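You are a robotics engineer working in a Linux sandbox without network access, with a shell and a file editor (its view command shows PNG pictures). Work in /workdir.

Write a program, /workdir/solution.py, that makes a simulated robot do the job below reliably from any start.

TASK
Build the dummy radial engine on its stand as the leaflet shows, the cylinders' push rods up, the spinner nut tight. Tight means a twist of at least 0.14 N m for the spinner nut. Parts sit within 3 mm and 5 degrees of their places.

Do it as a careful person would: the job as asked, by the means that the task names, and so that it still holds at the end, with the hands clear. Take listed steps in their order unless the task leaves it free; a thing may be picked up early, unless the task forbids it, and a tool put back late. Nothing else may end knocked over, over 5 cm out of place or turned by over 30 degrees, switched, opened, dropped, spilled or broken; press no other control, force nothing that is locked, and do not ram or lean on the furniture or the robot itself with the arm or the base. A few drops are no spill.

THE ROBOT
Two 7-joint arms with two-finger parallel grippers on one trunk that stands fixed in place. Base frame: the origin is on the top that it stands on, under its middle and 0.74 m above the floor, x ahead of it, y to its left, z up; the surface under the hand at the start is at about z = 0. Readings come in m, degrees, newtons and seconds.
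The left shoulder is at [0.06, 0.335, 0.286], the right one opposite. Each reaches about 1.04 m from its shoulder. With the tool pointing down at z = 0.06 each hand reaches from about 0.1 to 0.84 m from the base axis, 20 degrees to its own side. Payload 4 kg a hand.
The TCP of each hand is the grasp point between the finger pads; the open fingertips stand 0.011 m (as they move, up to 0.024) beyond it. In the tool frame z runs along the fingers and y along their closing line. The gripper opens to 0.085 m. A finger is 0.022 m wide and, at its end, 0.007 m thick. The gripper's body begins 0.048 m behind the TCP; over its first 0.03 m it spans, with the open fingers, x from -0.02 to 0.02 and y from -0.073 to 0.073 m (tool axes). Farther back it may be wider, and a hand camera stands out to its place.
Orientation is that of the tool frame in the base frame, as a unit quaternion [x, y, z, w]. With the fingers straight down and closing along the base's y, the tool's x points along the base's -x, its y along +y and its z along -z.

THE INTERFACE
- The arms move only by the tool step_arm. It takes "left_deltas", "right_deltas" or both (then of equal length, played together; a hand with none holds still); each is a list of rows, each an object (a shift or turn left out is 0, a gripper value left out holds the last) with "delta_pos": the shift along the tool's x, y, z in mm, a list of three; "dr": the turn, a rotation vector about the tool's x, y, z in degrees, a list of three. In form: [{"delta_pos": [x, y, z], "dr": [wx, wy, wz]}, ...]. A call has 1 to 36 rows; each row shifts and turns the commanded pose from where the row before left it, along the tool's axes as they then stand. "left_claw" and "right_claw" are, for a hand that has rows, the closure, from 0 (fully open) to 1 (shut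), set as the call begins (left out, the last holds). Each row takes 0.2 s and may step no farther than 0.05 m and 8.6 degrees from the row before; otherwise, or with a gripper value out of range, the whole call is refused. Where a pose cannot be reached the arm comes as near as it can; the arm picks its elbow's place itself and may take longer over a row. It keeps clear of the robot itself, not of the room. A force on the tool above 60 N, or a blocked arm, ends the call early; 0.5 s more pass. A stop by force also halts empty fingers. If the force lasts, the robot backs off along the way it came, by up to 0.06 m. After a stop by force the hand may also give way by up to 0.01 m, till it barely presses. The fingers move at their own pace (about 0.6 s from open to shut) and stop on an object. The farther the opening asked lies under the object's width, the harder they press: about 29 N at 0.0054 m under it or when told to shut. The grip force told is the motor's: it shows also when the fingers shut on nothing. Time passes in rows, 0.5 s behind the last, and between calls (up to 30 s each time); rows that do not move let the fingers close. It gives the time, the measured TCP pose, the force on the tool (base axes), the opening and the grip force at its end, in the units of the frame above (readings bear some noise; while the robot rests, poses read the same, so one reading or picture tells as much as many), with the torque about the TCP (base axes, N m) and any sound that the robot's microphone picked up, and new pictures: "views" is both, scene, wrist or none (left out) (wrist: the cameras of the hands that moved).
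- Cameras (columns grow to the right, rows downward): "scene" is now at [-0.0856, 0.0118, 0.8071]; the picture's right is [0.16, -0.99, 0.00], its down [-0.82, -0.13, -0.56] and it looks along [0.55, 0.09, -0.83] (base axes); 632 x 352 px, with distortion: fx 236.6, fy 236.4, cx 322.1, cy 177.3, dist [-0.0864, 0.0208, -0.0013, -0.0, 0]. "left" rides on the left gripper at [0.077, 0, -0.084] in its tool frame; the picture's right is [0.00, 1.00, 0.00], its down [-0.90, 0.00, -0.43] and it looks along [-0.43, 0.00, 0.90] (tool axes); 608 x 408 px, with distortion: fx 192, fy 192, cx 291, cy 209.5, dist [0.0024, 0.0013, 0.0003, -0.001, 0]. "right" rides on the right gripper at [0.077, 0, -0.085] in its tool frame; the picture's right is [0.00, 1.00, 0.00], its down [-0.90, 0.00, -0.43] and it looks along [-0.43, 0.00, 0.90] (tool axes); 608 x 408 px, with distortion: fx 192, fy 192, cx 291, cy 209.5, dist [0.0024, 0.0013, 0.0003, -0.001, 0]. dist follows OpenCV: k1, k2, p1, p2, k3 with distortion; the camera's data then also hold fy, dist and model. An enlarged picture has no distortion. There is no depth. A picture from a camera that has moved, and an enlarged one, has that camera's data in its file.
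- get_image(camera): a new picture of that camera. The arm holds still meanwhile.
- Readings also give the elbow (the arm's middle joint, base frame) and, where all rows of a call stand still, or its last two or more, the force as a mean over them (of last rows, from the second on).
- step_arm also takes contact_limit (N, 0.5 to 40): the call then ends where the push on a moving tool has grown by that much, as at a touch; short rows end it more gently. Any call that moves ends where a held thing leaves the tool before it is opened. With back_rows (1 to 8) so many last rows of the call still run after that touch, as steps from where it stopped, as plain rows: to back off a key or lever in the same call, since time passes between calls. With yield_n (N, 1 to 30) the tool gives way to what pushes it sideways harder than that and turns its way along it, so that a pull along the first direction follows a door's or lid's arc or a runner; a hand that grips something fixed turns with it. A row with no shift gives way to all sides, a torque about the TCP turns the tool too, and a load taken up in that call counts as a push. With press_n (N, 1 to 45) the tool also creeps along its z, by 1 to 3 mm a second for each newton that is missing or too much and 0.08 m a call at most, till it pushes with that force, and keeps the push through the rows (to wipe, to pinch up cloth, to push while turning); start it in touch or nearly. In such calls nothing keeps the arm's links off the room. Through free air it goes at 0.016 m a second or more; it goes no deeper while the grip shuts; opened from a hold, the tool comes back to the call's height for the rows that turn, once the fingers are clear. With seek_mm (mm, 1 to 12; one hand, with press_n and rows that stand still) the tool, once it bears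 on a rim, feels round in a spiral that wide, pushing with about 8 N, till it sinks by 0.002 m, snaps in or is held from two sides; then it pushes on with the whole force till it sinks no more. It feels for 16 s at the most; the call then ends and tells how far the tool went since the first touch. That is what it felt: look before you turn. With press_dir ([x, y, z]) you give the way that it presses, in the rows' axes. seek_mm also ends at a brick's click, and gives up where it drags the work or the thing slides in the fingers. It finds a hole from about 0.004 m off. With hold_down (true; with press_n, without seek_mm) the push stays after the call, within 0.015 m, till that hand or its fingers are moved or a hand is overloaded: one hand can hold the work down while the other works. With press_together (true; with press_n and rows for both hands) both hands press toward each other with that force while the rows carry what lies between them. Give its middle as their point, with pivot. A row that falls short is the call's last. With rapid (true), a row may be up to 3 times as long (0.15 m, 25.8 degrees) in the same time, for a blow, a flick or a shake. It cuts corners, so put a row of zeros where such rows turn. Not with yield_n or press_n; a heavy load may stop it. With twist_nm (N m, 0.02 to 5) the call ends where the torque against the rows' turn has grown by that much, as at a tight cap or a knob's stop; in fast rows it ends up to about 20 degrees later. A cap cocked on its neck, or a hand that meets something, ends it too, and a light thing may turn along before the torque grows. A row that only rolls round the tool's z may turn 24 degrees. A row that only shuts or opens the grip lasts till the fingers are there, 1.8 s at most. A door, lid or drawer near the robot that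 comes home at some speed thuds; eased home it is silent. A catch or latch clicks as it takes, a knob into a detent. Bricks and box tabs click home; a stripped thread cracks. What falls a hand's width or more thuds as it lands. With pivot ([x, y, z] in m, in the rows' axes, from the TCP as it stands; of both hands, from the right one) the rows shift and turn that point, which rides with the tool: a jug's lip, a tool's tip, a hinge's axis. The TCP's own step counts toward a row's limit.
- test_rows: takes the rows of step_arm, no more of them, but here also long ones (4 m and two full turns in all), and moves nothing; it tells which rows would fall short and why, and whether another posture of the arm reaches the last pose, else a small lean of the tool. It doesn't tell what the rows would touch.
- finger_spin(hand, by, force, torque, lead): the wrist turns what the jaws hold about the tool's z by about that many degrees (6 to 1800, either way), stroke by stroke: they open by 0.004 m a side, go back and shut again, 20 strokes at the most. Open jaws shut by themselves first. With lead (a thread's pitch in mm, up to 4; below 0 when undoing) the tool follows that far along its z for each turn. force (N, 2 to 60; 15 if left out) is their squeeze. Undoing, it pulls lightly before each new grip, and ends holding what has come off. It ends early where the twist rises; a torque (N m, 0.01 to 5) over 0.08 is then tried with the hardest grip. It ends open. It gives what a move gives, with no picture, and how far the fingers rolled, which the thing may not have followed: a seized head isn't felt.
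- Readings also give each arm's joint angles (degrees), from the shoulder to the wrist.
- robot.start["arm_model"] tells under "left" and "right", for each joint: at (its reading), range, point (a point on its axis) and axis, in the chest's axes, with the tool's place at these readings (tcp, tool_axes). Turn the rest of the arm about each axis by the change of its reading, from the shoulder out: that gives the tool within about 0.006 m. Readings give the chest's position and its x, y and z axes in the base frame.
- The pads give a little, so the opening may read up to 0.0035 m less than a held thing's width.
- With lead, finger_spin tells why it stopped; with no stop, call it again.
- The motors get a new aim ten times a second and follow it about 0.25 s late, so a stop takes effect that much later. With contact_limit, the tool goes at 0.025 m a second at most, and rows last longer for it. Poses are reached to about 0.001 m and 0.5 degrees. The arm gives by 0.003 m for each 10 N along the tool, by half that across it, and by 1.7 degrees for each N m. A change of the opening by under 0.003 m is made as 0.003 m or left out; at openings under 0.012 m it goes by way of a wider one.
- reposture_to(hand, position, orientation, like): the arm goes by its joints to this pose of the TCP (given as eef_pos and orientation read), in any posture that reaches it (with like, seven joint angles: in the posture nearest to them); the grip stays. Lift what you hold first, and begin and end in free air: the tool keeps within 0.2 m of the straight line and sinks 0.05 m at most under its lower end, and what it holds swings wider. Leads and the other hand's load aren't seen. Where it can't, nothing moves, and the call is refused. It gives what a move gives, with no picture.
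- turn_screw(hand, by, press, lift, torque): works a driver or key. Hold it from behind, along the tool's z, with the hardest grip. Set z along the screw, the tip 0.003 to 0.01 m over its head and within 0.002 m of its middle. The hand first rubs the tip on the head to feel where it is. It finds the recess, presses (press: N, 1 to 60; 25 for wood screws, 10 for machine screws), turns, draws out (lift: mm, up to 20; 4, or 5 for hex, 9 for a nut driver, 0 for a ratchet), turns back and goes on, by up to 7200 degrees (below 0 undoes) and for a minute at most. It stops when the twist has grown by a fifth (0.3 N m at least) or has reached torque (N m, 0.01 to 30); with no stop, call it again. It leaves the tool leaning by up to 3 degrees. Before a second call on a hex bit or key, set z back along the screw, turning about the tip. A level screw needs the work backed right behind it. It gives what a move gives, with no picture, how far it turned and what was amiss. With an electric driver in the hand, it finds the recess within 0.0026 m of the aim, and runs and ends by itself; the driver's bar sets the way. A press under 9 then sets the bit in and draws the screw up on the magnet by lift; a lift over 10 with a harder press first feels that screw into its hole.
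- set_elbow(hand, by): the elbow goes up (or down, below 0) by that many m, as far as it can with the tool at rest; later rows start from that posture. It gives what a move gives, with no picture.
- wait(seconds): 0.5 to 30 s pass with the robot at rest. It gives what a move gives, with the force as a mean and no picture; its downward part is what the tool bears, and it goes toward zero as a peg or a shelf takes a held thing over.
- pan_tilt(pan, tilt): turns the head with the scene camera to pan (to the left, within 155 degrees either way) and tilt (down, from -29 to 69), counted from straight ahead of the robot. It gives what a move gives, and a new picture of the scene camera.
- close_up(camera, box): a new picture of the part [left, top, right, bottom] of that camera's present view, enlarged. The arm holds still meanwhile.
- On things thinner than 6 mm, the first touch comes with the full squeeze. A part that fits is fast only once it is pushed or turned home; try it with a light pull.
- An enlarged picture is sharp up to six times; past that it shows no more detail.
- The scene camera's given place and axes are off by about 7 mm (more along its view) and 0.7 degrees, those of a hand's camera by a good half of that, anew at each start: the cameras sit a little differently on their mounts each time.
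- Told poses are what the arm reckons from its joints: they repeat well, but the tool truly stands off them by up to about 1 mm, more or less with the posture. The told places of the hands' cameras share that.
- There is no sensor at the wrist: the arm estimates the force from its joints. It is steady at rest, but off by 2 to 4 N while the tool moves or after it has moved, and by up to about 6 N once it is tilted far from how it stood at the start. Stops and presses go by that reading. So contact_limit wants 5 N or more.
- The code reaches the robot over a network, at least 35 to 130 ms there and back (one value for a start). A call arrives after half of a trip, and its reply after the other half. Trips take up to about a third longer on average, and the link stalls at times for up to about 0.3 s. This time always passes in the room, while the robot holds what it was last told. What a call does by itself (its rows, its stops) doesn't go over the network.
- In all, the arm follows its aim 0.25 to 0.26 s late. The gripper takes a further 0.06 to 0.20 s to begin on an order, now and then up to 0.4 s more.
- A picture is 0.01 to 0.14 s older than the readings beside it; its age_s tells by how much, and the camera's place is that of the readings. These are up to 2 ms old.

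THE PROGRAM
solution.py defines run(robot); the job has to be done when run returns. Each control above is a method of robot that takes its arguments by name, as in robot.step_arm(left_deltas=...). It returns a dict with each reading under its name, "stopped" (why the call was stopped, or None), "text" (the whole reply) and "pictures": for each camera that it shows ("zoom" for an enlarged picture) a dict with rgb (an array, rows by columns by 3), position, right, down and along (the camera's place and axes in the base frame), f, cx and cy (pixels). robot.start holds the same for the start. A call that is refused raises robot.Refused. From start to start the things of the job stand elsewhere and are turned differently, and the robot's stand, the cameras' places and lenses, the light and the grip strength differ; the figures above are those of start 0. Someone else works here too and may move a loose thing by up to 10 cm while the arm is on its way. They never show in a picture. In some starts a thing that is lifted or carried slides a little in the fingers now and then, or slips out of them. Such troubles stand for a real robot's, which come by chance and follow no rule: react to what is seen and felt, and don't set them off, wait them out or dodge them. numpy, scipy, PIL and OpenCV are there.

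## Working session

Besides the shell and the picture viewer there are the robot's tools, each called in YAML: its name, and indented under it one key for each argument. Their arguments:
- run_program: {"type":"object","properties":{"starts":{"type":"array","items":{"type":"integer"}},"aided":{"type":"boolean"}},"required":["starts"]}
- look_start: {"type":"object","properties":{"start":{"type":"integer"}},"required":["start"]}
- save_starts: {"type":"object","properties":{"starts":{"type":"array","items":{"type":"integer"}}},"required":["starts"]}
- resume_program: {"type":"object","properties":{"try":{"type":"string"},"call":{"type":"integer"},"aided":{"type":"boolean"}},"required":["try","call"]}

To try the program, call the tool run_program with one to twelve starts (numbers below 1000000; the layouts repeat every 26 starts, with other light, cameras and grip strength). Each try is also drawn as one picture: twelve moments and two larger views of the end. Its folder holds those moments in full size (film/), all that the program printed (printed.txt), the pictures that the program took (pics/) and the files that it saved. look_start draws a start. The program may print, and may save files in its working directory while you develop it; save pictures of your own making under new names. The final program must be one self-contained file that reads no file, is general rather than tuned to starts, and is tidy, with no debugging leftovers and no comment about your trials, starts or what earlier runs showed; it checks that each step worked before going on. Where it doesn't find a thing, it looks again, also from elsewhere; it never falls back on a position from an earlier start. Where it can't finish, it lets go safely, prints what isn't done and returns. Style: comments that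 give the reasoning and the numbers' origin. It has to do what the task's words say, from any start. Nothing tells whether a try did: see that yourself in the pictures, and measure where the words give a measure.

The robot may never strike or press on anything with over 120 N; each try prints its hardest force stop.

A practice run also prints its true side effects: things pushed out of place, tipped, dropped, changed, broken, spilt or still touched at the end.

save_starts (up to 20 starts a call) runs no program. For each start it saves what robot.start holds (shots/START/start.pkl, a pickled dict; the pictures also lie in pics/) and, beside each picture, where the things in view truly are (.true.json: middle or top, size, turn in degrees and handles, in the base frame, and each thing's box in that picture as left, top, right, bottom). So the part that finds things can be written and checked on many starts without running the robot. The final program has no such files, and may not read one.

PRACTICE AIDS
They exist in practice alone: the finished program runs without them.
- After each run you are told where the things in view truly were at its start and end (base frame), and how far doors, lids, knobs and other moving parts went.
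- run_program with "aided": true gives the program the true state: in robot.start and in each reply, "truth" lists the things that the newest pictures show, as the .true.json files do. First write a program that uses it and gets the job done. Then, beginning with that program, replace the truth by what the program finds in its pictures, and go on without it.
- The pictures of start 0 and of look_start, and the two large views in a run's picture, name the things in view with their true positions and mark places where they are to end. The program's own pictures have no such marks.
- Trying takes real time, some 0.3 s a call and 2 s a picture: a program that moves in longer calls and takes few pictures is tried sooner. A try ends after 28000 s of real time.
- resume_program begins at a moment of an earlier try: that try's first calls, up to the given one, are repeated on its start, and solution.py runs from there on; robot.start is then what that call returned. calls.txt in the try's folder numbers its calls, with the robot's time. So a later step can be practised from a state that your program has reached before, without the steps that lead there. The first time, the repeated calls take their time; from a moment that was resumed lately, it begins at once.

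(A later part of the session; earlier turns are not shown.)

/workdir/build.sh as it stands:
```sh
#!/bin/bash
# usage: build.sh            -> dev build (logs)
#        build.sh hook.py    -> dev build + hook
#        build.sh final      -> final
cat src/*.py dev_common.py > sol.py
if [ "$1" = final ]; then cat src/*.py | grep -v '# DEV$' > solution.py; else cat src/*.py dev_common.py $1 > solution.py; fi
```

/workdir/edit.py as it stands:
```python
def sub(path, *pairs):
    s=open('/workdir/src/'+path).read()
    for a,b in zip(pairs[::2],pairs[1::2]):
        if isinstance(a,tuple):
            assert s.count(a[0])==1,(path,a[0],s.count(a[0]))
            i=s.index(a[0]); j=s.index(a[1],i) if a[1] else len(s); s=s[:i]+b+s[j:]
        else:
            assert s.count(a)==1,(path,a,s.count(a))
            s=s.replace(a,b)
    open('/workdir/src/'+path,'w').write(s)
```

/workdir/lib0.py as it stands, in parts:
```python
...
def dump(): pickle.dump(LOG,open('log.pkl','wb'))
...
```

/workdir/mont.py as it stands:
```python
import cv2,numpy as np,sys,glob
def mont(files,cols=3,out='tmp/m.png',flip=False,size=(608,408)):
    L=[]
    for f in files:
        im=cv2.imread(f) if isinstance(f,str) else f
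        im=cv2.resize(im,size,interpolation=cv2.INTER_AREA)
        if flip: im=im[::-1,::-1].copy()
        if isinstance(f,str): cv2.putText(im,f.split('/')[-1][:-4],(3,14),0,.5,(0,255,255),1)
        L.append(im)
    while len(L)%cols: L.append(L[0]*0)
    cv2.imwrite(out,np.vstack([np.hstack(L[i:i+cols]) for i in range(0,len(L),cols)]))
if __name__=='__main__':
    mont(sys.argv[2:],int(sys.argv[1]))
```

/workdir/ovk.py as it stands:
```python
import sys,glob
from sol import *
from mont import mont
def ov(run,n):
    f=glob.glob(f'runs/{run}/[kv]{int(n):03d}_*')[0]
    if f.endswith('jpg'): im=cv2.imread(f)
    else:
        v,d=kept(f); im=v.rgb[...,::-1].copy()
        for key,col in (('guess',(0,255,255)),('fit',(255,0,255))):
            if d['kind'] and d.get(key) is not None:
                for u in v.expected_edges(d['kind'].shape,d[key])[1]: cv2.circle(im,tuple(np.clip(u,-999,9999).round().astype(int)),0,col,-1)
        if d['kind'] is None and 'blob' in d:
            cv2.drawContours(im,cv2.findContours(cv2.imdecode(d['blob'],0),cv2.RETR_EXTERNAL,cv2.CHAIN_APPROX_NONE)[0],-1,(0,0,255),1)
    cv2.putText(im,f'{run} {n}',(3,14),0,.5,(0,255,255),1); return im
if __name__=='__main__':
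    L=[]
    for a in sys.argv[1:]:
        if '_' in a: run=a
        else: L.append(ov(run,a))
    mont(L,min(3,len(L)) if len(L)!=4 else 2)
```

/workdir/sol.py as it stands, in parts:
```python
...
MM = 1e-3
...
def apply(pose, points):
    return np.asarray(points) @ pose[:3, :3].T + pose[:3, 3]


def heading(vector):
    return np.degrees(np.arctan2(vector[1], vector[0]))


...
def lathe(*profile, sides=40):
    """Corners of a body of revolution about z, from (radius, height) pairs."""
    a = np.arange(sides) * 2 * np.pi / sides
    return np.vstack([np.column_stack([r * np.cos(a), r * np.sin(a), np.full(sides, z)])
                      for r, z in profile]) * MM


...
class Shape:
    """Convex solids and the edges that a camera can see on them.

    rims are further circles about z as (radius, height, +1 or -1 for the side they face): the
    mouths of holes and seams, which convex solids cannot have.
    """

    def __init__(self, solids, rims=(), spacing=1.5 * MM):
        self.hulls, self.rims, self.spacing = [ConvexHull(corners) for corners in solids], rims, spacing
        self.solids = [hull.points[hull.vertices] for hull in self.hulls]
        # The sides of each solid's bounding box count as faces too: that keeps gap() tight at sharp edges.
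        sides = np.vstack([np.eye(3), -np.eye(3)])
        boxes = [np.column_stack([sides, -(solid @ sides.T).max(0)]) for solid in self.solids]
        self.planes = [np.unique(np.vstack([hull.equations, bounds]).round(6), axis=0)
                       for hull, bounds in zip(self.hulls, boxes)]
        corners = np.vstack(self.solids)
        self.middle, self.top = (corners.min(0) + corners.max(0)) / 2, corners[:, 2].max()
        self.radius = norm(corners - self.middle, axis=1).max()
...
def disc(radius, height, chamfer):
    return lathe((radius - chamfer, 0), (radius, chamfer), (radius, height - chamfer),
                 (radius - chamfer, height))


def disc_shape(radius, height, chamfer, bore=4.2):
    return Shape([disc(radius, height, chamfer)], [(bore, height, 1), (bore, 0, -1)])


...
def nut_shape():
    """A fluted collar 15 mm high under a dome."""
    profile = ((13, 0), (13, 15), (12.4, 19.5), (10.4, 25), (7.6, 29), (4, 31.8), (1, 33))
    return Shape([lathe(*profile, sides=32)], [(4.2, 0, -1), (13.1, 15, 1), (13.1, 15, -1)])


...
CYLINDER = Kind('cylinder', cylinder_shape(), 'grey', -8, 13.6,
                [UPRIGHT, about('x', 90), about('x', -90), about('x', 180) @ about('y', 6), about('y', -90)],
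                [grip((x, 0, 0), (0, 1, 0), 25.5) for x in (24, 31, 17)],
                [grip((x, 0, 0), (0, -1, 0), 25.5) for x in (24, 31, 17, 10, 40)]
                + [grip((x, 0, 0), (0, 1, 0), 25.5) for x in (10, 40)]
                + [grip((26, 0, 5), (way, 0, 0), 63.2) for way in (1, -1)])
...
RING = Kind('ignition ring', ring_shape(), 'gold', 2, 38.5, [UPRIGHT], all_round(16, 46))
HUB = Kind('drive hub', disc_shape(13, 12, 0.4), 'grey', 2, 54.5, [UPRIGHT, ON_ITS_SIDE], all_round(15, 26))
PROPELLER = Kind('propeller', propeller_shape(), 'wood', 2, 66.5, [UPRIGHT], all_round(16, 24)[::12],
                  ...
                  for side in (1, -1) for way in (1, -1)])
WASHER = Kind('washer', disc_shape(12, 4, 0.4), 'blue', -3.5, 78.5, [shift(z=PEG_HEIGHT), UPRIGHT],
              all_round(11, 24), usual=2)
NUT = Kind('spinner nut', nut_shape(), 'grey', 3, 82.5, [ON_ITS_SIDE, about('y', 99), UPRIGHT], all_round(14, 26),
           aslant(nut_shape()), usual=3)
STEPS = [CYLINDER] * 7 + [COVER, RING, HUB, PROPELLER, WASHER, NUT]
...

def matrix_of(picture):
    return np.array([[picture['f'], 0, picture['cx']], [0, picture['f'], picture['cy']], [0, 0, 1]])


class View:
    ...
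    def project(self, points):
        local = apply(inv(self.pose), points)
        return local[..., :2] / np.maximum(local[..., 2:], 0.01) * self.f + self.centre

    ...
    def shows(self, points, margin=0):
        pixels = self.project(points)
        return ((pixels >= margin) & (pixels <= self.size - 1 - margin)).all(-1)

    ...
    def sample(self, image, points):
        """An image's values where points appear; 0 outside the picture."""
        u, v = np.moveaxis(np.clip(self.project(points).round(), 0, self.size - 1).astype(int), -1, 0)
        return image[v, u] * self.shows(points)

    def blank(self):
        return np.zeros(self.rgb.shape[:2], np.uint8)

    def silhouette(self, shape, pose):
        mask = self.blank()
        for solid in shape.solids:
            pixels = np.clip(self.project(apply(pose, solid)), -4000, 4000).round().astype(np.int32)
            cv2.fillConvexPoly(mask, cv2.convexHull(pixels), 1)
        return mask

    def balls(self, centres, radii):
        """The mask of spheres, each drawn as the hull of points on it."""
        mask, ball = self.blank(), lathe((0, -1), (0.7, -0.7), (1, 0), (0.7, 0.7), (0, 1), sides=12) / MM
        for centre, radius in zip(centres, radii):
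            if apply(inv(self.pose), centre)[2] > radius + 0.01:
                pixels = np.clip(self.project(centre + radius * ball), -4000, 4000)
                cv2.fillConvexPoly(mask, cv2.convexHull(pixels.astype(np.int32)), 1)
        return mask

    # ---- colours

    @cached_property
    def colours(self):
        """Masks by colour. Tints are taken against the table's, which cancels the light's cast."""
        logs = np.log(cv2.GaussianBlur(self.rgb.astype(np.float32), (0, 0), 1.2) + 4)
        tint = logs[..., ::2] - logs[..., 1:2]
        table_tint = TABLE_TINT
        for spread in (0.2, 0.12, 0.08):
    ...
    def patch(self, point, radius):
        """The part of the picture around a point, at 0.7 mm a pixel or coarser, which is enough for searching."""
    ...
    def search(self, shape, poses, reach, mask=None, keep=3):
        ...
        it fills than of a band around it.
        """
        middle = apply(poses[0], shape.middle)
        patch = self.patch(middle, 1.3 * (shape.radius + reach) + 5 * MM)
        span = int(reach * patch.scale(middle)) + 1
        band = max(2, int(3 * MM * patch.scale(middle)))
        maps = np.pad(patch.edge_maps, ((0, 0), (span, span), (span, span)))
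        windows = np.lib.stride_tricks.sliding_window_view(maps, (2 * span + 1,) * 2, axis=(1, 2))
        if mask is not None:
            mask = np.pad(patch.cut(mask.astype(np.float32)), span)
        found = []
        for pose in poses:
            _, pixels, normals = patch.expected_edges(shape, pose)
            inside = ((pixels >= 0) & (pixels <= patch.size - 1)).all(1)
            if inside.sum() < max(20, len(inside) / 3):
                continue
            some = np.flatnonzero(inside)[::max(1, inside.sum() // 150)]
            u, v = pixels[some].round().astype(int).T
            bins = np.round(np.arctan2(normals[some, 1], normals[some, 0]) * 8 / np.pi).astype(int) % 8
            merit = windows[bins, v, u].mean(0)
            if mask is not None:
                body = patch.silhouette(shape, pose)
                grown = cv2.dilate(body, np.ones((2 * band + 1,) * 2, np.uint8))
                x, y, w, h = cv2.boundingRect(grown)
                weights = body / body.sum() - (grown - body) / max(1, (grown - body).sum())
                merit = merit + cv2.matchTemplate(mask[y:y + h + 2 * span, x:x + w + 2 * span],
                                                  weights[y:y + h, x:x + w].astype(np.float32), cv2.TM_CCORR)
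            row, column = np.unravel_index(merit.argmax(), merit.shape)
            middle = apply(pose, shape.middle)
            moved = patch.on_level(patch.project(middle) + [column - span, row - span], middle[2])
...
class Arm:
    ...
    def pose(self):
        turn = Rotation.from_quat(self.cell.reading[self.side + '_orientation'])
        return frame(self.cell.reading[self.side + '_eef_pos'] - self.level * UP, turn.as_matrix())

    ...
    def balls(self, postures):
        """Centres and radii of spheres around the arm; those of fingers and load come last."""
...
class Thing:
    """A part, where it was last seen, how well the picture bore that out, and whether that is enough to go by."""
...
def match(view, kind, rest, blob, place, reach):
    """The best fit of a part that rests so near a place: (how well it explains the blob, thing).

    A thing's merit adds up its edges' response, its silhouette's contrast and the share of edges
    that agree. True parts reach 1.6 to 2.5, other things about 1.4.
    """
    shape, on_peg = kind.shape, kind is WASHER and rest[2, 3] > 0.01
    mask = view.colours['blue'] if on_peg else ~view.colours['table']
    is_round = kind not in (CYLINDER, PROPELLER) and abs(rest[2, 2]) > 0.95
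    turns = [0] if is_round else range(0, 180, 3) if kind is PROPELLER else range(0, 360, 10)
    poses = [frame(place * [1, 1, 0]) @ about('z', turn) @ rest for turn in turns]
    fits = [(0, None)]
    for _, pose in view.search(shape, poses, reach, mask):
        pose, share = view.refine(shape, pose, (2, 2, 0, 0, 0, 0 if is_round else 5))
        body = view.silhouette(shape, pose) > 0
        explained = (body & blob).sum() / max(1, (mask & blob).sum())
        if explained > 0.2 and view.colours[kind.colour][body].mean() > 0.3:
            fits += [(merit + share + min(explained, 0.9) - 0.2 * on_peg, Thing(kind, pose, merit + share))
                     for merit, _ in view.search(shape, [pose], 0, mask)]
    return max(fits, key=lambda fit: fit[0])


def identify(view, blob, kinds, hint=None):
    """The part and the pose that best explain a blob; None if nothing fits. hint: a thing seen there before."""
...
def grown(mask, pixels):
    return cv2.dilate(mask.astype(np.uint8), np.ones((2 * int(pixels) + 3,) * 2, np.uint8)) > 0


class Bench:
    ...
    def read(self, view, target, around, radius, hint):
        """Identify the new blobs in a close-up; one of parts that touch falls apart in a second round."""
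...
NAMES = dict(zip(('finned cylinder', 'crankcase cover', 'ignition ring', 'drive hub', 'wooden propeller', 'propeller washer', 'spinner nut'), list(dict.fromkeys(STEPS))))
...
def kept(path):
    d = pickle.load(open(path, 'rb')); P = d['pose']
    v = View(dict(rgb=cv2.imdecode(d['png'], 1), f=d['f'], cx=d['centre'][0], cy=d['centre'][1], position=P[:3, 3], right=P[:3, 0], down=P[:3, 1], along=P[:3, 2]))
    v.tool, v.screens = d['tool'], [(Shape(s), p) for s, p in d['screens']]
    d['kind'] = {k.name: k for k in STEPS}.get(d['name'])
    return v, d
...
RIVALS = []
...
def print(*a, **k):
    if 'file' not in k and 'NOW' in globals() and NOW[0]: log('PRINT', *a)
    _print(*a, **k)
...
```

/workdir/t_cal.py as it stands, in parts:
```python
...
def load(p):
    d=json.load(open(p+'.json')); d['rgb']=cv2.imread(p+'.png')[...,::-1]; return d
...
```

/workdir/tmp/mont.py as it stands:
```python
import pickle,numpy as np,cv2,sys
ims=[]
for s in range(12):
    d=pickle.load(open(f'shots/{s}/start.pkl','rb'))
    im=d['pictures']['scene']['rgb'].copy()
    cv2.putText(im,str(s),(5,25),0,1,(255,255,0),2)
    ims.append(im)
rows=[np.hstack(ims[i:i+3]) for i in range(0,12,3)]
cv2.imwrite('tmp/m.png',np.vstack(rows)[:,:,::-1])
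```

View /workdir/tmp/m.png

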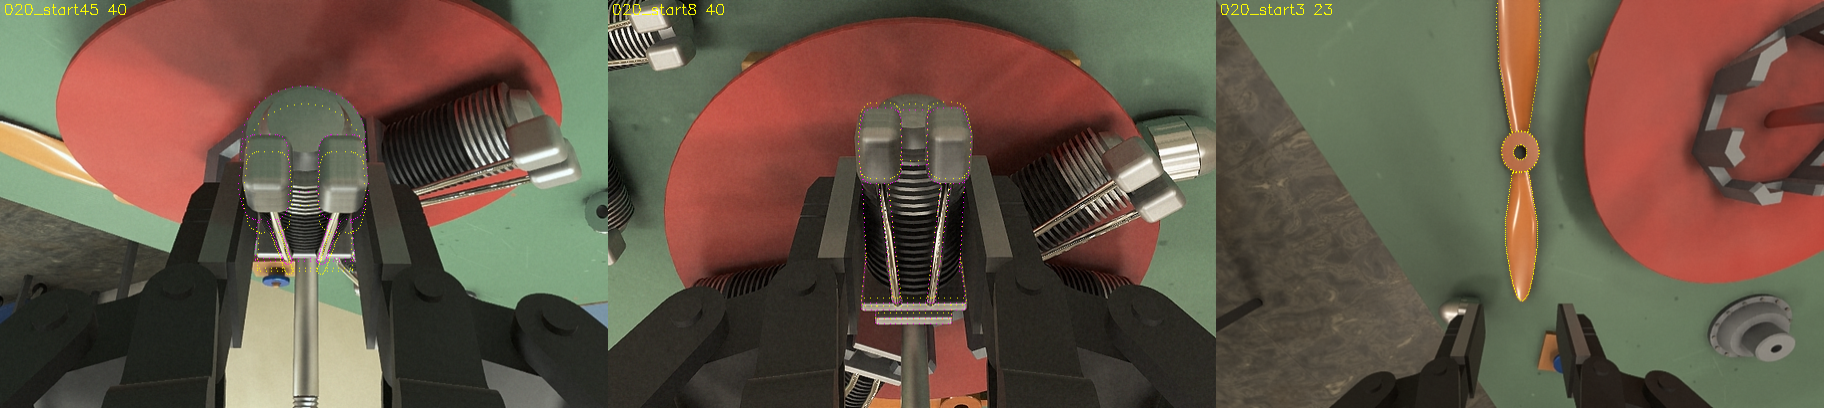

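```bash
cd /workdir && python ovk.py 020_start54 83 86 90 020_start8 2 16 95 020_start64 60 63 93
```

```text
(no output)
```

View /workdir/tmp/m.png

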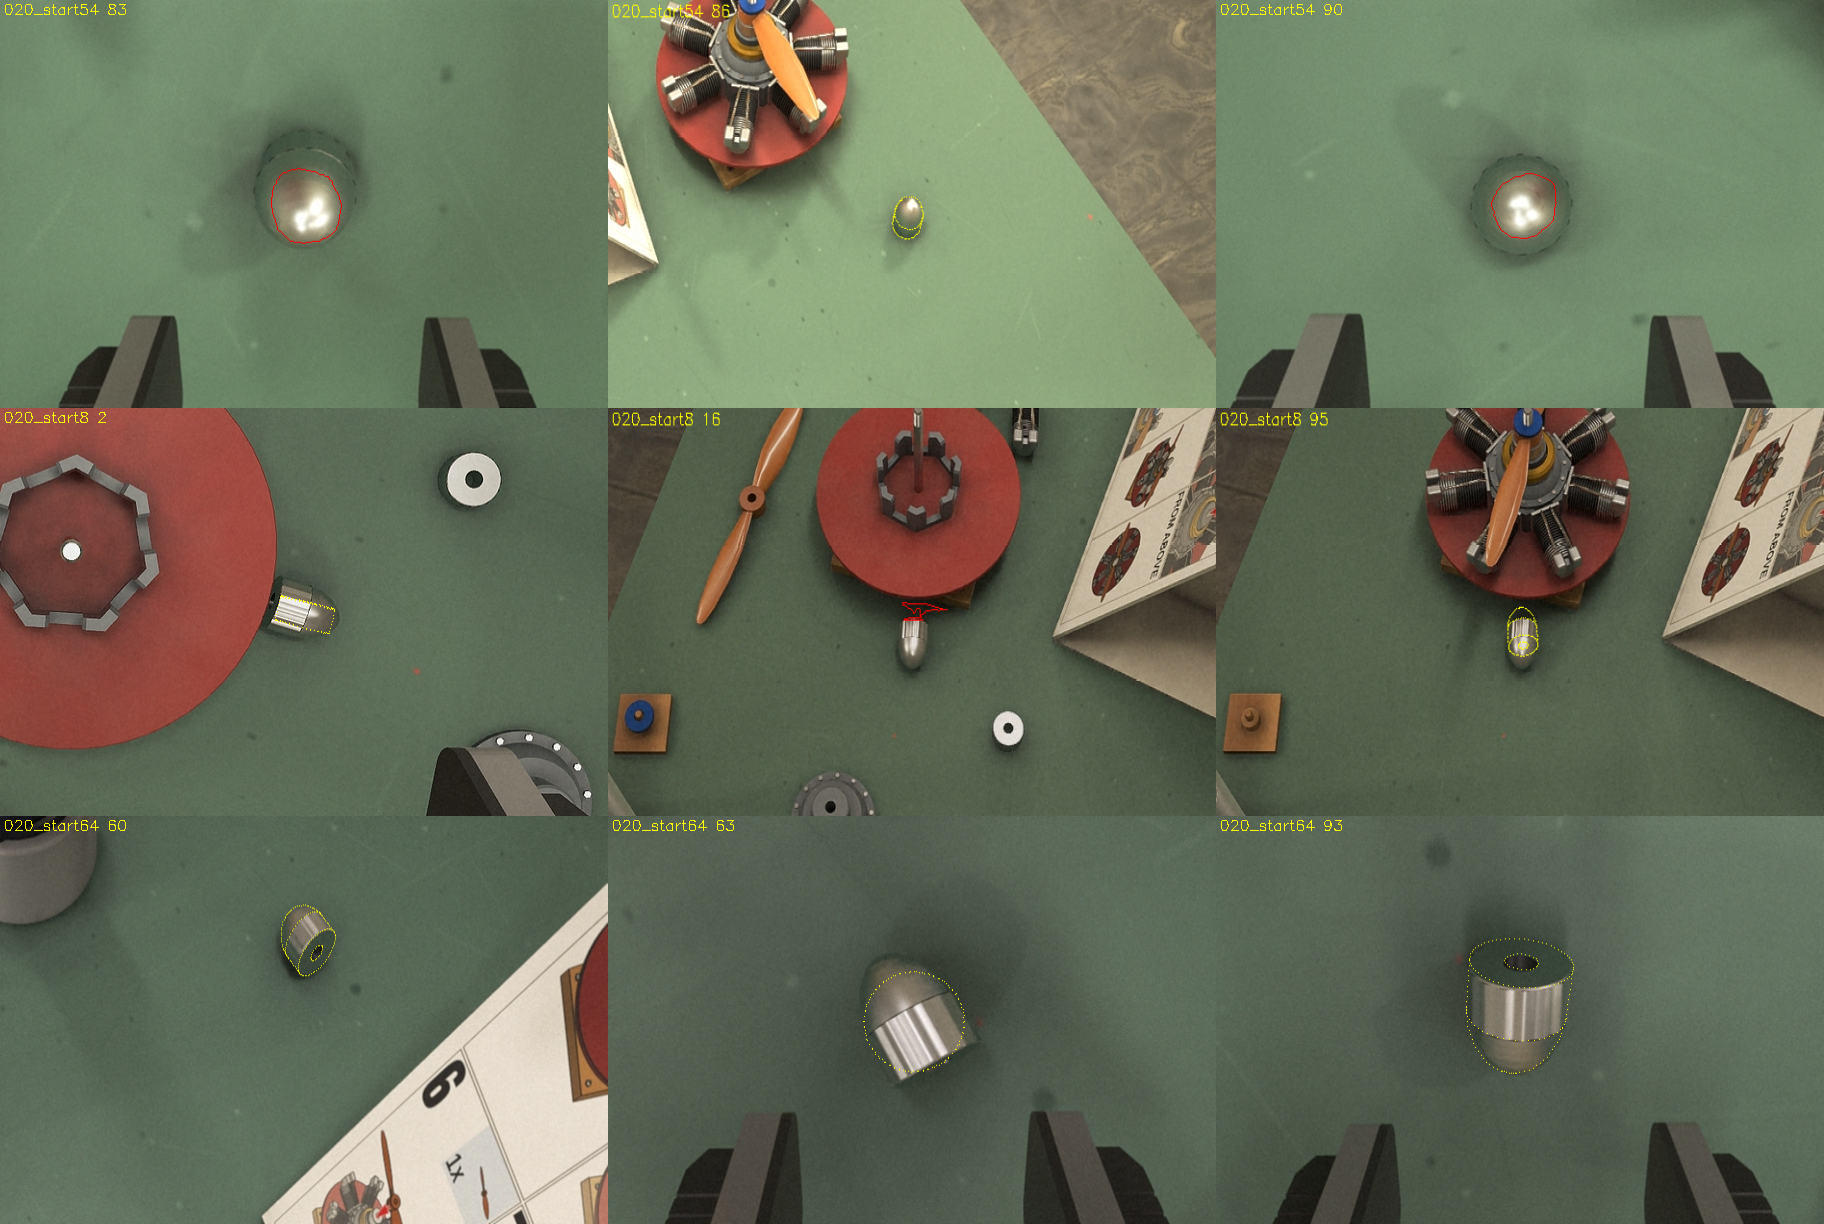

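```bash
cd /workdir && cat > mkset.py <<'EOF'
from sol import *
import glob,random
random.seed(0); out=[]
for f in sorted(glob.glob('runs/0[12]*/k*_found.pkl')):
    d=pickle.load(open(f,'rb'))
    if 'blob' not in d or not d.get('truth'): continue
    if d['tool'] is None and '/019' in f: continue
    n=int(f.split('/k')[1].split('_')[0])
    if '/019' in f and n>135: continue
    v,d=kept(f); blob=cv2.imdecode(d['blob'],0)>0; g=grown(blob,2)
    T=[t for t in d['truth'] if t['name'] in NAMES and t['centre'][2]<.03 and v.shows(np.array(t['centre']))]
    def touches(t):
        c=np.array(t['centre']); r=min(NAMES[t['name']].shape.radius*.6,.02)
        return v.sample(g,c+np.random.default_rng(0).normal(0,r/2,(60,3))).mean()
    T=[(touches(t),i,t) for i,t in enumerate(T)]; T=[x for x in T if x[0]>.2]
    t=max(T)[2] if T else None
    ok=t is not None and d['name']==NAMES[t['name']].name and norm(apply(d['guess'],d['kind'].shape.middle)-t['centre'])<.005
    nut=t is not None and t['name'] in('spinner nut','drive hub')
    hard=(not ok and (t is not None or d['name'] is not None))
    if nut and (t['name']=='spinner nut' or random.random()<.4) or hard or random.random()<(.1 if t else .3): out.append((f,t))
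pickle.dump(out,open('tmp/idset.pkl','wb')); print(len(out))
import collections; print(collections.Counter(t and t['name'] for f,t in out))
EOF
OMP_NUM_THREADS=1 python mkset.py
cat > t_id3.py <<'EOF'
import os; os.environ['OMP_NUM_THREADS']='1'
from sol import *
import sol,sys,time,collections
from multiprocessing import Pool
cv2.setNumThreads(1)
def one(a):
    f,t=a; v,d=kept(f); blob=cv2.imdecode(d['blob'],0)>0
    sol.RIVALS[:]=[]
    th=identify(v,blob,dict.fromkeys(STEPS))
    tag=f.split('/')[1]+' '+f.split('/k')[1].split('_')[0]
    if th is None: return tag,('missed' if t else 'none'),t and t['name'],0,list(RIVALS),None,0
    if t is None: return tag,'false',None,th.merit,list(RIVALS),th.kind.name,0
    e=norm(th.middle-t['centre'])/MM; tilt=np.degrees(np.arccos(np.clip(th.pose[2,2],-1,1)))
    ok=th.kind is NAMES[t['name']] and e<5.5 and (abs(tilt-t['tilt'])<15 or t['tilt']>170)
    if ok and th.kind is CYLINDER and t['tilt']<5: ok=abs((heading(th.pose[:3,0])-t['yaw']+180)%360-180)<8
    if ok and th.kind is NUT and t['tilt']>80: ok=abs((heading(th.pose[:3,2])-t['yaw']+(180 if t['tilt']>90.5 else 0)*0+90)%180-90)<12
    return tag,'ok' if ok else 'wrong',t['name'],th.merit,list(RIVALS),f"{th.kind.name} tilt {tilt:.0f}/{t['tilt']} ax {heading(th.pose[:3,2]):.0f}/{t['yaw']}",e
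if __name__=='__main__':
    S=pickle.load(open('tmp/idset.pkl','rb'))
    if len(sys.argv)>1 and sys.argv[1]!='all': S=[s for s in S if s[1] and any(a in s[1]['name'] for a in sys.argv[1].split(','))]
    t0=time.time(); R=Pool(2).map(one,S,4); pickle.dump(R,open('tmp/idres.pkl','wb'))
    for name in dict.fromkeys(r[2] for r in R):
        r=[x for x in R if x[2]==name]; m=[x[3] for x in r if x[1]=='ok']
        print(name,dict(collections.Counter(x[1] for x in r)),np.percentile(m,[0,10,50]).round(2) if m else '', 'err',np.percentile([x[6] for x in r if x[1]=='ok'],[50,90]).round(1) if m else '','bad merits',sorted([float(round(x[3],2)) for x in r if x[1] in('wrong','false')])[::-1][:8])
    print(round(time.time()-t0),'s')
EOF
python t_id3.py nut,hub
```

```text
331
Counter({'spinner nut': 121, None: 86, 'finned cylinder': 60, 'drive hub': 27, 'wooden propeller': 21, 'propeller washer': 6, 'crankcase cover': 5, 'ignition ring': 5})
spinner nut {'ok': 54, 'wrong': 54, 'missed': 13} [1.61 1.66 1.72] err [0.8 2.5] bad merits [2.14, 2.05, 2.02, 2.01, 1.96, 1.94, 1.93, 1.92]
drive hub {'ok': 25, 'wrong': 2} [1.78 2.09 2.41] err [1.  3.8] bad merits [2.66, 2.39]
89 s
```

```bash
cd /workdir && python - <<'EOF'
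import pickle
R=pickle.load(open('tmp/idres.pkl','rb'))
import collections
print(collections.Counter(r[0].split()[0] for r in R if r[2]=='spinner nut'))
seen=collections.Counter()
for r in R:
    if r[1] in('wrong','missed'):
        seen[r[0].split()[0]]+=1
        if seen[r[0].split()[0]]<4: print(r[0],r[1],r[2][:5],round(r[3],2),r[5],round(r[6],1))
EOF
```

```text
Counter({'020_start6': 21, '020_start5': 20, '020_start54': 15, '020_start64': 12, '020_start7': 12, '020_start56': 10, '017_start0': 8, '019_start19': 6, '020_start45': 4, '019_start12': 3, '019_start17': 3, '019_start4': 2, '020_start3': 2, '017_start17': 1, '019_start2': 1, '020_start8': 1})
017_start0 082 wrong spinn 1.76 spinner nut tilt 99/99 ax 15/-73.0 2.7
017_start0 089 wrong spinn 2.14 spinner nut tilt 99/99 ax 14/-73.0 3.5
017_start0 091 wrong spinn 1.76 spinner nut tilt 99/99 ax 16/-73.0 3.9
017_start17 013 wrong spinn 1.77 spinner nut tilt 90/90 ax -117/-101.0 9.9
019_start12 002 wrong spinn 1.67 spinner nut tilt 99/90 ax 102/88.0 2.4
019_start17 013 wrong spinn 1.84 spinner nut tilt 90/90 ax -117/-101.0 3.4
019_start17 094 wrong spinn 2.02 spinner nut tilt 90/90 ax -118/-101.0 1.2
019_start19 110 wrong spinn 1.83 spinner nut tilt 0/90 ax -118/22.0 3.7
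019_start2 009 wrong spinn 1.94 spinner nut tilt 99/90 ax 180/-163.0 4.3
019_start4 002 wrong spinn 1.7 spinner nut tilt 99/90 ax 158/144.0 2.4
019_start4 018 wrong drive 2.66 drive hub tilt 90/0 ax 48/132.0 8.4
019_start4 028 wrong spinn 1.51 spinner nut tilt 0/90 ax -107/144.0 4.4
020_start3 007 wrong spinn 1.96 spinner nut tilt 90/90 ax 62/75.0 2.1
020_start3 108 wrong spinn 2.01 spinner nut tilt 90/90 ax 62/75.0 1.5
020_start5 014 wrong spinn 2.05 spinner nut tilt 99/90 ax -89/-103.0 2.9
020_start5 102 wrong spinn 1.73 spinner nut tilt 90/99 ax -49/10.0 3.7
020_start5 105 missed spinn 0 None 0
020_start54 009 wrong spinn 1.9 spinner nut tilt 99/90 ax -179/-163.0 2.6
020_start54 080 wrong spinn 1.79 spinner nut tilt 99/90 ax 9/-163.0 13.2
020_start54 083 missed spinn 0 None 0
020_start56 002 wrong spinn 1.7 spinner nut tilt 99/90 ax 158/144.0 1.6
020_start56 015 wrong spinn 1.86 spinner nut tilt 90/90 ax 157/144.0 0.9
020_start56 025 wrong spinn 1.68 spinner nut tilt 0/90 ax 179/144.0 5.5
020_start6 014 wrong spinn 1.9 spinner nut tilt 90/90 ax -108/-126.0 0.1
020_start6 022 wrong spinn 1.77 spinner nut tilt 90/90 ax -111/-126.0 1.1
020_start6 024 wrong spinn 1.72 spinner nut tilt 90/90 ax -111/-126.0 1.5
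020_start64 025 wrong spinn 1.67 spinner nut tilt 99/90 ax 100/88.0 2.7
020_start64 060 wrong spinn 1.79 spinner nut tilt 99/99 ax 179/119.0 2.2
020_start64 063 wrong spinn 1.63 spinner nut tilt 0/99 ax -107/119.0 5.8
020_start7 096 wrong drive 2.39 propeller tilt 0/0 ax 103/-145.0 74.9
020_start7 114 wrong spinn 1.67 spinner nut tilt 90/99 ax 148/-160.0 2.1
020_start7 116 wrong spinn 1.7 spinner nut tilt 99/99 ax 140/-160.0 1.1
020_start8 002 wrong spinn 1.91 drive hub tilt 90/90 ax 106/-172.0 1.6
```

```bash
cd /workdir && sed -i "/th.kind is NUT and t\['tilt'\]>80/d" t_id3.py && python - <<'EOF'
from edit import sub
sub('b_shapes.py',
 '''    mouths of holes and seams, which convex solids cannot have.
    """

    def __init__(self, solids, rims=(), spacing=1.5 * MM):
        self.hulls, self.rims, self.spacing = [ConvexHull(corners) for corners in solids], rims, spacing
''', '''    mouths of holes and seams, which convex solids cannot have. A polished shape mirrors what is around it.
    """

    def __init__(self, solids, rims=(), spacing=1.5 * MM, polished=False):
        self.hulls, self.rims, self.spacing = [ConvexHull(corners) for corners in solids], rims, spacing
        self.polished = polished
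''',
 '''def disc_shape(radius, height, chamfer, bore=4.2):
    return Shape([disc(radius, height, chamfer)], [(bore, height, 1), (bore, 0, -1)])''',
 '''def bored_disc(radius, height, polished=False):
    return Shape([disc(radius, height, 0.4)], [(4.2, height, 1), (4.2, 0, -1)], polished=polished)''',
 'disc_shape(13, 12, 0.4)', 'bored_disc(13, 12, polished=True)', 'disc_shape(12, 4, 0.4)', 'bored_disc(12, 4)',
 '(13.1, 15, -1)])', '(13.1, 15, -1)], polished=True)')
sub('c_view.py',
 ('    def silhouette(self', '    def balls('), '''    def hulls(self, clouds):
        """The mask of the convex hulls of some sets of points."""
        mask = self.blank()
        for points in clouds:
            pixels = np.clip(self.project(points), -4000, 4000).round().astype(np.int32)
            cv2.fillConvexPoly(mask, cv2.convexHull(pixels), 1)
        return mask

    def silhouette(self, shape, pose):
        return self.hulls(apply(pose, solid) for solid in shape.solids)

    def standing_out(self, shape, pose):
        """Where a shape differs from the table. Polished faces that throw the line of sight downward mirror it."""
        if not shape.polished:
            return self.silhouette(shape, pose)
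        hull, sight = shape.hulls[0], apply(pose, shape.middle) - self.eye
        normals = hull.equations[:, :3] @ pose[:3, :3].T
        rise = (sight[2] - 2 * (normals @ sight) * normals[:, 2]) / norm(sight)
        bright = (normals @ sight < 0) & (rise > RISE)
        return self.hulls([apply(pose, hull.points[hull.simplices[bright].ravel()])] if bright.any() else [])

''',
 ('        mask, ball = self.blank(), lathe', '    # ---- colours'), '''        ball = lathe((0, -1), (0.7, -0.7), (1, 0), (0.7, 0.7), (0, 1), sides=12) / MM
        return self.hulls(centre + radius * ball for centre, radius in zip(centres, radii)
                          if apply(inv(self.pose), centre)[2] > radius + 0.01)

''',
 "body = patch.silhouette(shape, pose)", "body = patch.standing_out(shape, pose)",
 "            if mask is not None:\n                body = patch.standing_out(shape, pose)\n", "            if mask is not None and (body := patch.standing_out(shape, pose)).any():\n",
 "def matrix_of", "RISE = 0.1\ndef matrix_of")
sub('f_survey.py', "view.colours[kind.colour][body].mean() > 0.3", "view.colours[kind.colour][body].sum() > 0.3 * view.standing_out(shape, pose).sum()")
EOF
./build.sh; for r in -0.1 0.15 0.35; do sed -i "s/^RISE = .*/RISE = $r/" sol.py; echo $r; python t_id3.py nut,hub; done
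```

```text
-0.1
spinner nut {'ok': 115, 'wrong': 5, 'missed': 1} [1.55 1.85 2.06] err [0.9 2.3] bad merits [2.12, 1.91, 1.9, 1.86, 1.83]
drive hub {'ok': 26, 'wrong': 1} [1.79 2.29 2.56] err [1.  3.8] bad merits [2.39]
56 s
0.15
spinner nut {'wrong': 5, 'ok': 113, 'missed': 3} [1.51 1.67 1.92] err [0.9 3.1] bad merits [2.01, 1.79, 1.72, 1.7, 1.52]
drive hub {'ok': 26, 'wrong': 1} [1.79 2.29 2.55] err [1.  3.8] bad merits [2.39]
85 s
0.35
spinner nut {'wrong': 13, 'missed': 38, 'ok': 70} [1.51 1.56 1.71] err [1.2 3.1] bad merits [1.84, 1.82, 1.79, 1.72, 1.66, 1.61, 1.61, 1.58]
drive hub {'ok': 26, 'wrong': 1} [1.79 2.29 2.55] err [1.  3.8] bad merits [2.39]
97 s
```

```bash
cd /workdir && cat > showbad.py <<'EOF'
import pickle,collections,sys
R=pickle.load(open('tmp/idres.pkl','rb'))
seen=collections.Counter()
for r in R:
    if r[1] in sys.argv[1].split(','):
        k=r[0].split()[0],r[2]; seen[k]+=1
        if seen[k]<4: print(r[0],r[1],r[2] and r[2][:8],round(r[3],2),r[5],round(r[6],1),r[4])
EOF
for r in -0.25; do sed -i "s/^RISE = .*/RISE = $r/" sol.py; echo $r; python t_id3.py nut,hub; python showbad.py wrong,missed; done;  sed -i "s/^RISE = .*/RISE = -0.1/" sol.py; python t_id3.py all; python showbad.py wrong,missed,false | cut -c1-150
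```

```text
-0.25
spinner nut {'ok': 118, 'wrong': 3} [1.6  1.82 2.06] err [0.9 2.5] bad merits [2.08, 1.95, 1.89]
drive hub {'ok': 26, 'wrong': 1} [1.78 2.29 2.56] err [1.  3.8] bad merits [2.39]
58 s
017_start0 100 wrong spinner  2.08 spinner nut tilt 99/99 ax 14/-73.0 5.7 [('spi', 2.98), ('spi', 2.53), ('dri', 2.28)]
017_start17 013 wrong spinner  1.95 spinner nut tilt 90/90 ax -117/-101.0 10.0 [('spi', 2.85), ('spi', 2.71), ('spi', 2.32)]
020_start64 102 wrong spinner  1.89 spinner nut tilt 99/99 ax -1/111.0 20.1 [('spi', 2.79), ('spi', 2.69), ('spi', 2.56)]
020_start7 096 wrong drive hu 2.39 propeller tilt 0/0 ax 103/-145.0 74.9 [('pro', 3.21), ('cyl', 1.5)]
spinner nut {'ok': 115, 'wrong': 5, 'missed': 1} [1.55 1.85 2.06] err [0.9 2.3] bad merits [2.12, 1.91, 1.9, 1.86, 1.83]
drive hub {'ok': 26, 'wrong': 1} [1.79 2.29 2.56] err [1.  3.8] bad merits [2.39]
None {'none': 33, 'false': 53}  err  bad merits [2.6, 2.59, 2.58, 2.57, 2.54, 2.54, 2.52, 2.49]
finned cylinder {'ok': 32, 'missed': 21, 'wrong': 7} [1.56 1.87 2.15] err [1.2 2.2] bad merits [2.52, 2.15, 2.02, 1.56, 1.55, 1.52, 1.51]
wooden propeller {'wrong': 5, 'ok': 13, 'missed': 3} [1.89 1.9  2.34] err [0.6 1.3] bad merits [1.94, 1.87, 1.83, 1.66, 1.54]
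propeller washer {'wrong': 1, 'ok': 5} [2.37 2.38 2.54] err [1.2 2.7] bad merits [2.31]
crankcase cover {'wrong': 1, 'ok': 4} [2.33 2.35 2.39] err [1.2 1.8] bad merits [2.1]
ignition ring {'wrong': 2, 'ok': 3} [2.38 2.39 2.44] err [1.9 4.5] bad merits [2.27, 1.93]
117 s
017_start0 060 false None 2.46 ignition ring 0 [('ign', 3.36)]
017_start0 100 wrong spinner  2.12 spinner nut tilt 99/99 ax 14/-73.0 5.7 [('spi', 3.02), ('spi', 2.59), ('dri', 2.28)]
017_start17 006 false None 1.54 cylinder 0 [('cyl', 2.29), ('spi', 2.21), ('spi', 2.17)]
017_start17 008 wrong wooden p 1.94 propeller tilt 0/0 ax 106/8.0 6.6 [('pro', 2.84), ('cyl', 1.69), ('cyl', 1.42)]
017_start17 009 missed finned c 0 None 0 [('cyl', 2.3), ('cov', 1.96), ('cyl', 1.92)]
017_start17 010 wrong finned c 2.02 cylinder tilt 0/0 ax 30/-131.0 10.6 [('cyl', 2.92), ('spi', 2.18), ('spi', 2.17)]
017_start17 011 wrong finned c 2.15 cylinder tilt 0/0 ax 179/7.0 12.7 [('cyl', 3.05), ('spi', 2.2), ('spi', 2.18)]
017_start17 012 wrong propelle 2.31 washer tilt 0/0 ax -24/-9.0 9.6 [('was', 3.01), ('spi', 2.04), ('was', 1.92)]
017_start17 013 wrong spinner  1.91 spinner nut tilt 90/90 ax -117/-101.0 10.0 [('spi', 2.81), ('spi', 2.68), ('dri', 2.24)]
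017_start17 014 wrong crankcas 2.1 cover tilt 0/0 ax 32/-33.0 12.2 [('cov', 3.0), ('cyl', 1.67), ('spi', 1.55)]
017_start17 029 wrong ignition 1.93 ignition ring tilt 0/0 ax -86/-2.0 7.8 [('ign', 2.83)]
019_start12 006 false None 1.59 spinner nut 0 [('spi', 2.49), ('spi', 2.47), ('dri', 2.37)]
019_start12 010 false None 1.89 cylinder 0 [('cyl', 2.79), ('spi', 2.67), ('spi', 2.56)]
019_start12 047 false None 1.74 cylinder 0 [('cyl', 2.64), ('cyl', 2.46), ('dri', 2.25)]
019_start12 066 missed finned c 0 None 0 [('spi', 2.27), ('spi', 2.21), ('cyl', 2.15)]
019_start12 075 missed finned c 0 None 0 [('spi', 2.29), ('cyl', 2.21), ('spi', 2.13)]
019_start12 083 missed finned c 0 None 0 [('spi', 2.28), ('cyl', 2.16), ('spi', 2.04)]
019_start17 004 false None 1.84 cylinder 0 [('cyl', 2.59), ('spi', 2.35), ('spi', 2.34)]
019_start17 077 false None 2.54 ignition ring 0 [('ign', 3.44)]
019_start19 011 false None 1.53 spinner nut 0 [('spi', 2.43), ('cyl', 2.42), ('spi', 2.42)]
019_start19 033 false None 1.58 cylinder 0 [('cyl', 2.48), ('spi', 2.21), ('spi', 2.2)]
019_start19 036 false None 1.86 cylinder 0 [('cyl', 2.75), ('dri', 2.3), ('spi', 2.26)]
019_start19 064 missed finned c 0 None 0 [('spi', 2.2), ('spi', 2.15), ('spi', 2.1)]
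019_start19 067 missed finned c 0 None 0 [('cyl', 2.25), ('cyl', 2.15), ('spi', 2.15)]
019_start19 068 missed finned c 0 None 0 [('spi', 2.26), ('spi', 2.22), ('spi', 2.14)]
019_start2 006 false None 1.51 cylinder 0 [('cyl', 2.41), ('spi', 2.41), ('dri', 2.24)]
019_start2 050 false None 1.51 cylinder 0 [('cyl', 2.41), ('spi', 2.41), ('spi', 2.27)]
019_start2 108 false None 2.49 ignition ring 0 [('ign', 3.39)]
019_start4 008 false None 1.57 spinner nut 0 [('spi', 2.34), ('cyl', 2.34), ('spi', 2.28)]
019_start4 061 false None 2.45 ignition ring 0 [('ign', 3.35)]
019_start4 063 false None 2.44 ignition ring 0 [('ign', 3.34)]
020_start3 018 false None 2.41 ignition ring 0 [('ign', 3.31)]
020_start3 026 wrong finned c 1.56 propeller tilt 0/0 ax 15/65.0 89.1 [('pro', 2.25), ('cyl', 1.45), ('cyl', 1.21)]
020_start3 029 missed finned c 0 None 0 [('pro', 2.13), ('cyl', 1.63), ('cyl', 1.47)]
020_start3 037 missed wooden p 0 None 0 [('pro', 2.3)]
020_start3 059 missed finned c 0 None 0 [('pro', 2.21), ('cyl', 2.11), ('cyl', 1.87)]
020_start3 063 missed wooden p 0 None 0 [('pro', 2.29), ('dri', 1.68), ('spi', 1.62)]
020_start3 072 wrong wooden p 1.66 propeller tilt 0/21 ax -7/-120.0 17.0 [('pro', 2.56)]
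020_start3 102 false None 1.55 drive hub 0 [('dri', 2.45), ('spi', 2.27), ('spi', 2.25)]
020_start5 017 wrong ignition 2.27 ignition ring tilt 0/0 ax -119/-58.0 6.1 [('ign', 3.14)]
020_start5 025 false None 2.42 ignition ring 0 [('ign', 3.32)]
020_start5 053 false None 2.58 drive hub 0 [('dri', 3.48), ('spi', 2.2), ('spi', 2.16)]
020_start5 078 false None 2.54 ignition ring 0 [('ign', 3.44)]
020_start54 006 false None 1.53 cylinder 0 [('cyl', 2.43), ('spi', 2.36), ('spi', 2.26)]
020_start54 064 false None 2.46 ignition ring 0 [('ign', 3.36)]
020_start56 008 false None 1.58 cover 0 [('cov', 2.33), ('cov', 2.08), ('cyl', 2.08)]
020_start56 035 missed wooden p 0 None 0 [('pro', 1.96)]
020_start56 041 wrong wooden p 1.83 drive hub tilt 0/180 ax -51/-3.0 2.4 [('dri', 2.05), ('pro', 1.92), ('spi', 1.45)]
020_start56 074 false None 2.47 ignition ring 0 [('ign', 3.37)]
020_start56 077 wrong finned c 2.52 ignition ring tilt 0/0 ax -54/-97.0 14.3 [('ign', 3.42)]
020_start6 067 false None 2.59 ignition ring 0 [('ign', 3.49)]
020_start6 097 wrong spinner  1.86 spinner nut tilt 99/99 ax -109/129.0 17.1 [('spi', 2.76), ('spi', 2.56), ('spi', 2.48)]
020_start6 124 missed spinner  0 None 0 [('spi', 2.39), ('dri', 2.23), ('spi', 2.13)]
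020_start64 040 missed finned c 0 None 0 [('cyl', 2.38), ('cyl', 2.13), ('cyl', 1.9)]
020_start64 102 wrong spinner  1.9 spinner nut tilt 99/99 ax -1/111.0 20.1 [('spi', 2.8), ('spi', 2.6), ('spi', 2.52)]
020_start64 107 wrong spinner  1.83 spinner nut tilt 99/99 ax -10/111.0 21.6 [('spi', 2.73), ('spi', 2.58), ('spi', 2.57)]
020_start7 052 false None 1.51 cylinder 0 [('cyl', 2.41), ('spi', 2.35), ('cyl', 2.26)]
020_start7 086 false None 2.6 ignition ring 0 [('ign', 3.5)]
020_start7 096 wrong drive hu 2.39 propeller tilt 0/0 ax 103/-145.0 74.9 [('pro', 3.21), ('cyl', 1.5)]
020_start8 004 false None 1.86 spinner nut 0 [('spi', 2.58), ('spi', 2.49), ('dri', 2.28)]
020_start8 020 false None 2.36 ignition ring 0 [('ign', 3.26)]
020_start8 077 false None 2.44 ignition ring 0 [('ign', 3.34)]
```

```bash
cd /workdir && python - <<'EOF'
from edit import sub
sub('c_view.py', "RISE = 0.1\n", "", "(rise > RISE)", "(rise > -0.2)         # what is flatter passes over the table's edge")
s=open('t_id3.py').read()
s=s.replace("th=identify(v,blob,dict.fromkeys(STEPS))","h=d.get('hint'); h=h and Thing({k.name:k for k in STEPS}[h[0]],h[1],2,h[2])\n    th=identify(v,blob,dict.fromkeys(STEPS),h)")
open('t_id3.py','w').write(s)
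EOF
./build.sh; python t_id3.py nut; python showbad.py wrong,missed; python ovk.py 020_start64 102 107 020_start6 97 124 020_start56 41 35
```

```text
spinner nut {'ok': 119, 'wrong': 2} [1.65 1.87 2.13] err [0.9 2.3] bad merits [2.12, 1.94]
38 s
017_start0 100 wrong spinner  2.12 spinner nut tilt 99/99 ax 14/-73.0 5.7 [('spi', 3.02), ('spi', 2.54), ('dri', 2.28)]
017_start17 013 wrong spinner  1.94 spinner nut tilt 90/90 ax -117/-101.0 10.0 [('spi', 2.84), ('spi', 2.71), ('spi', 2.25)]
```

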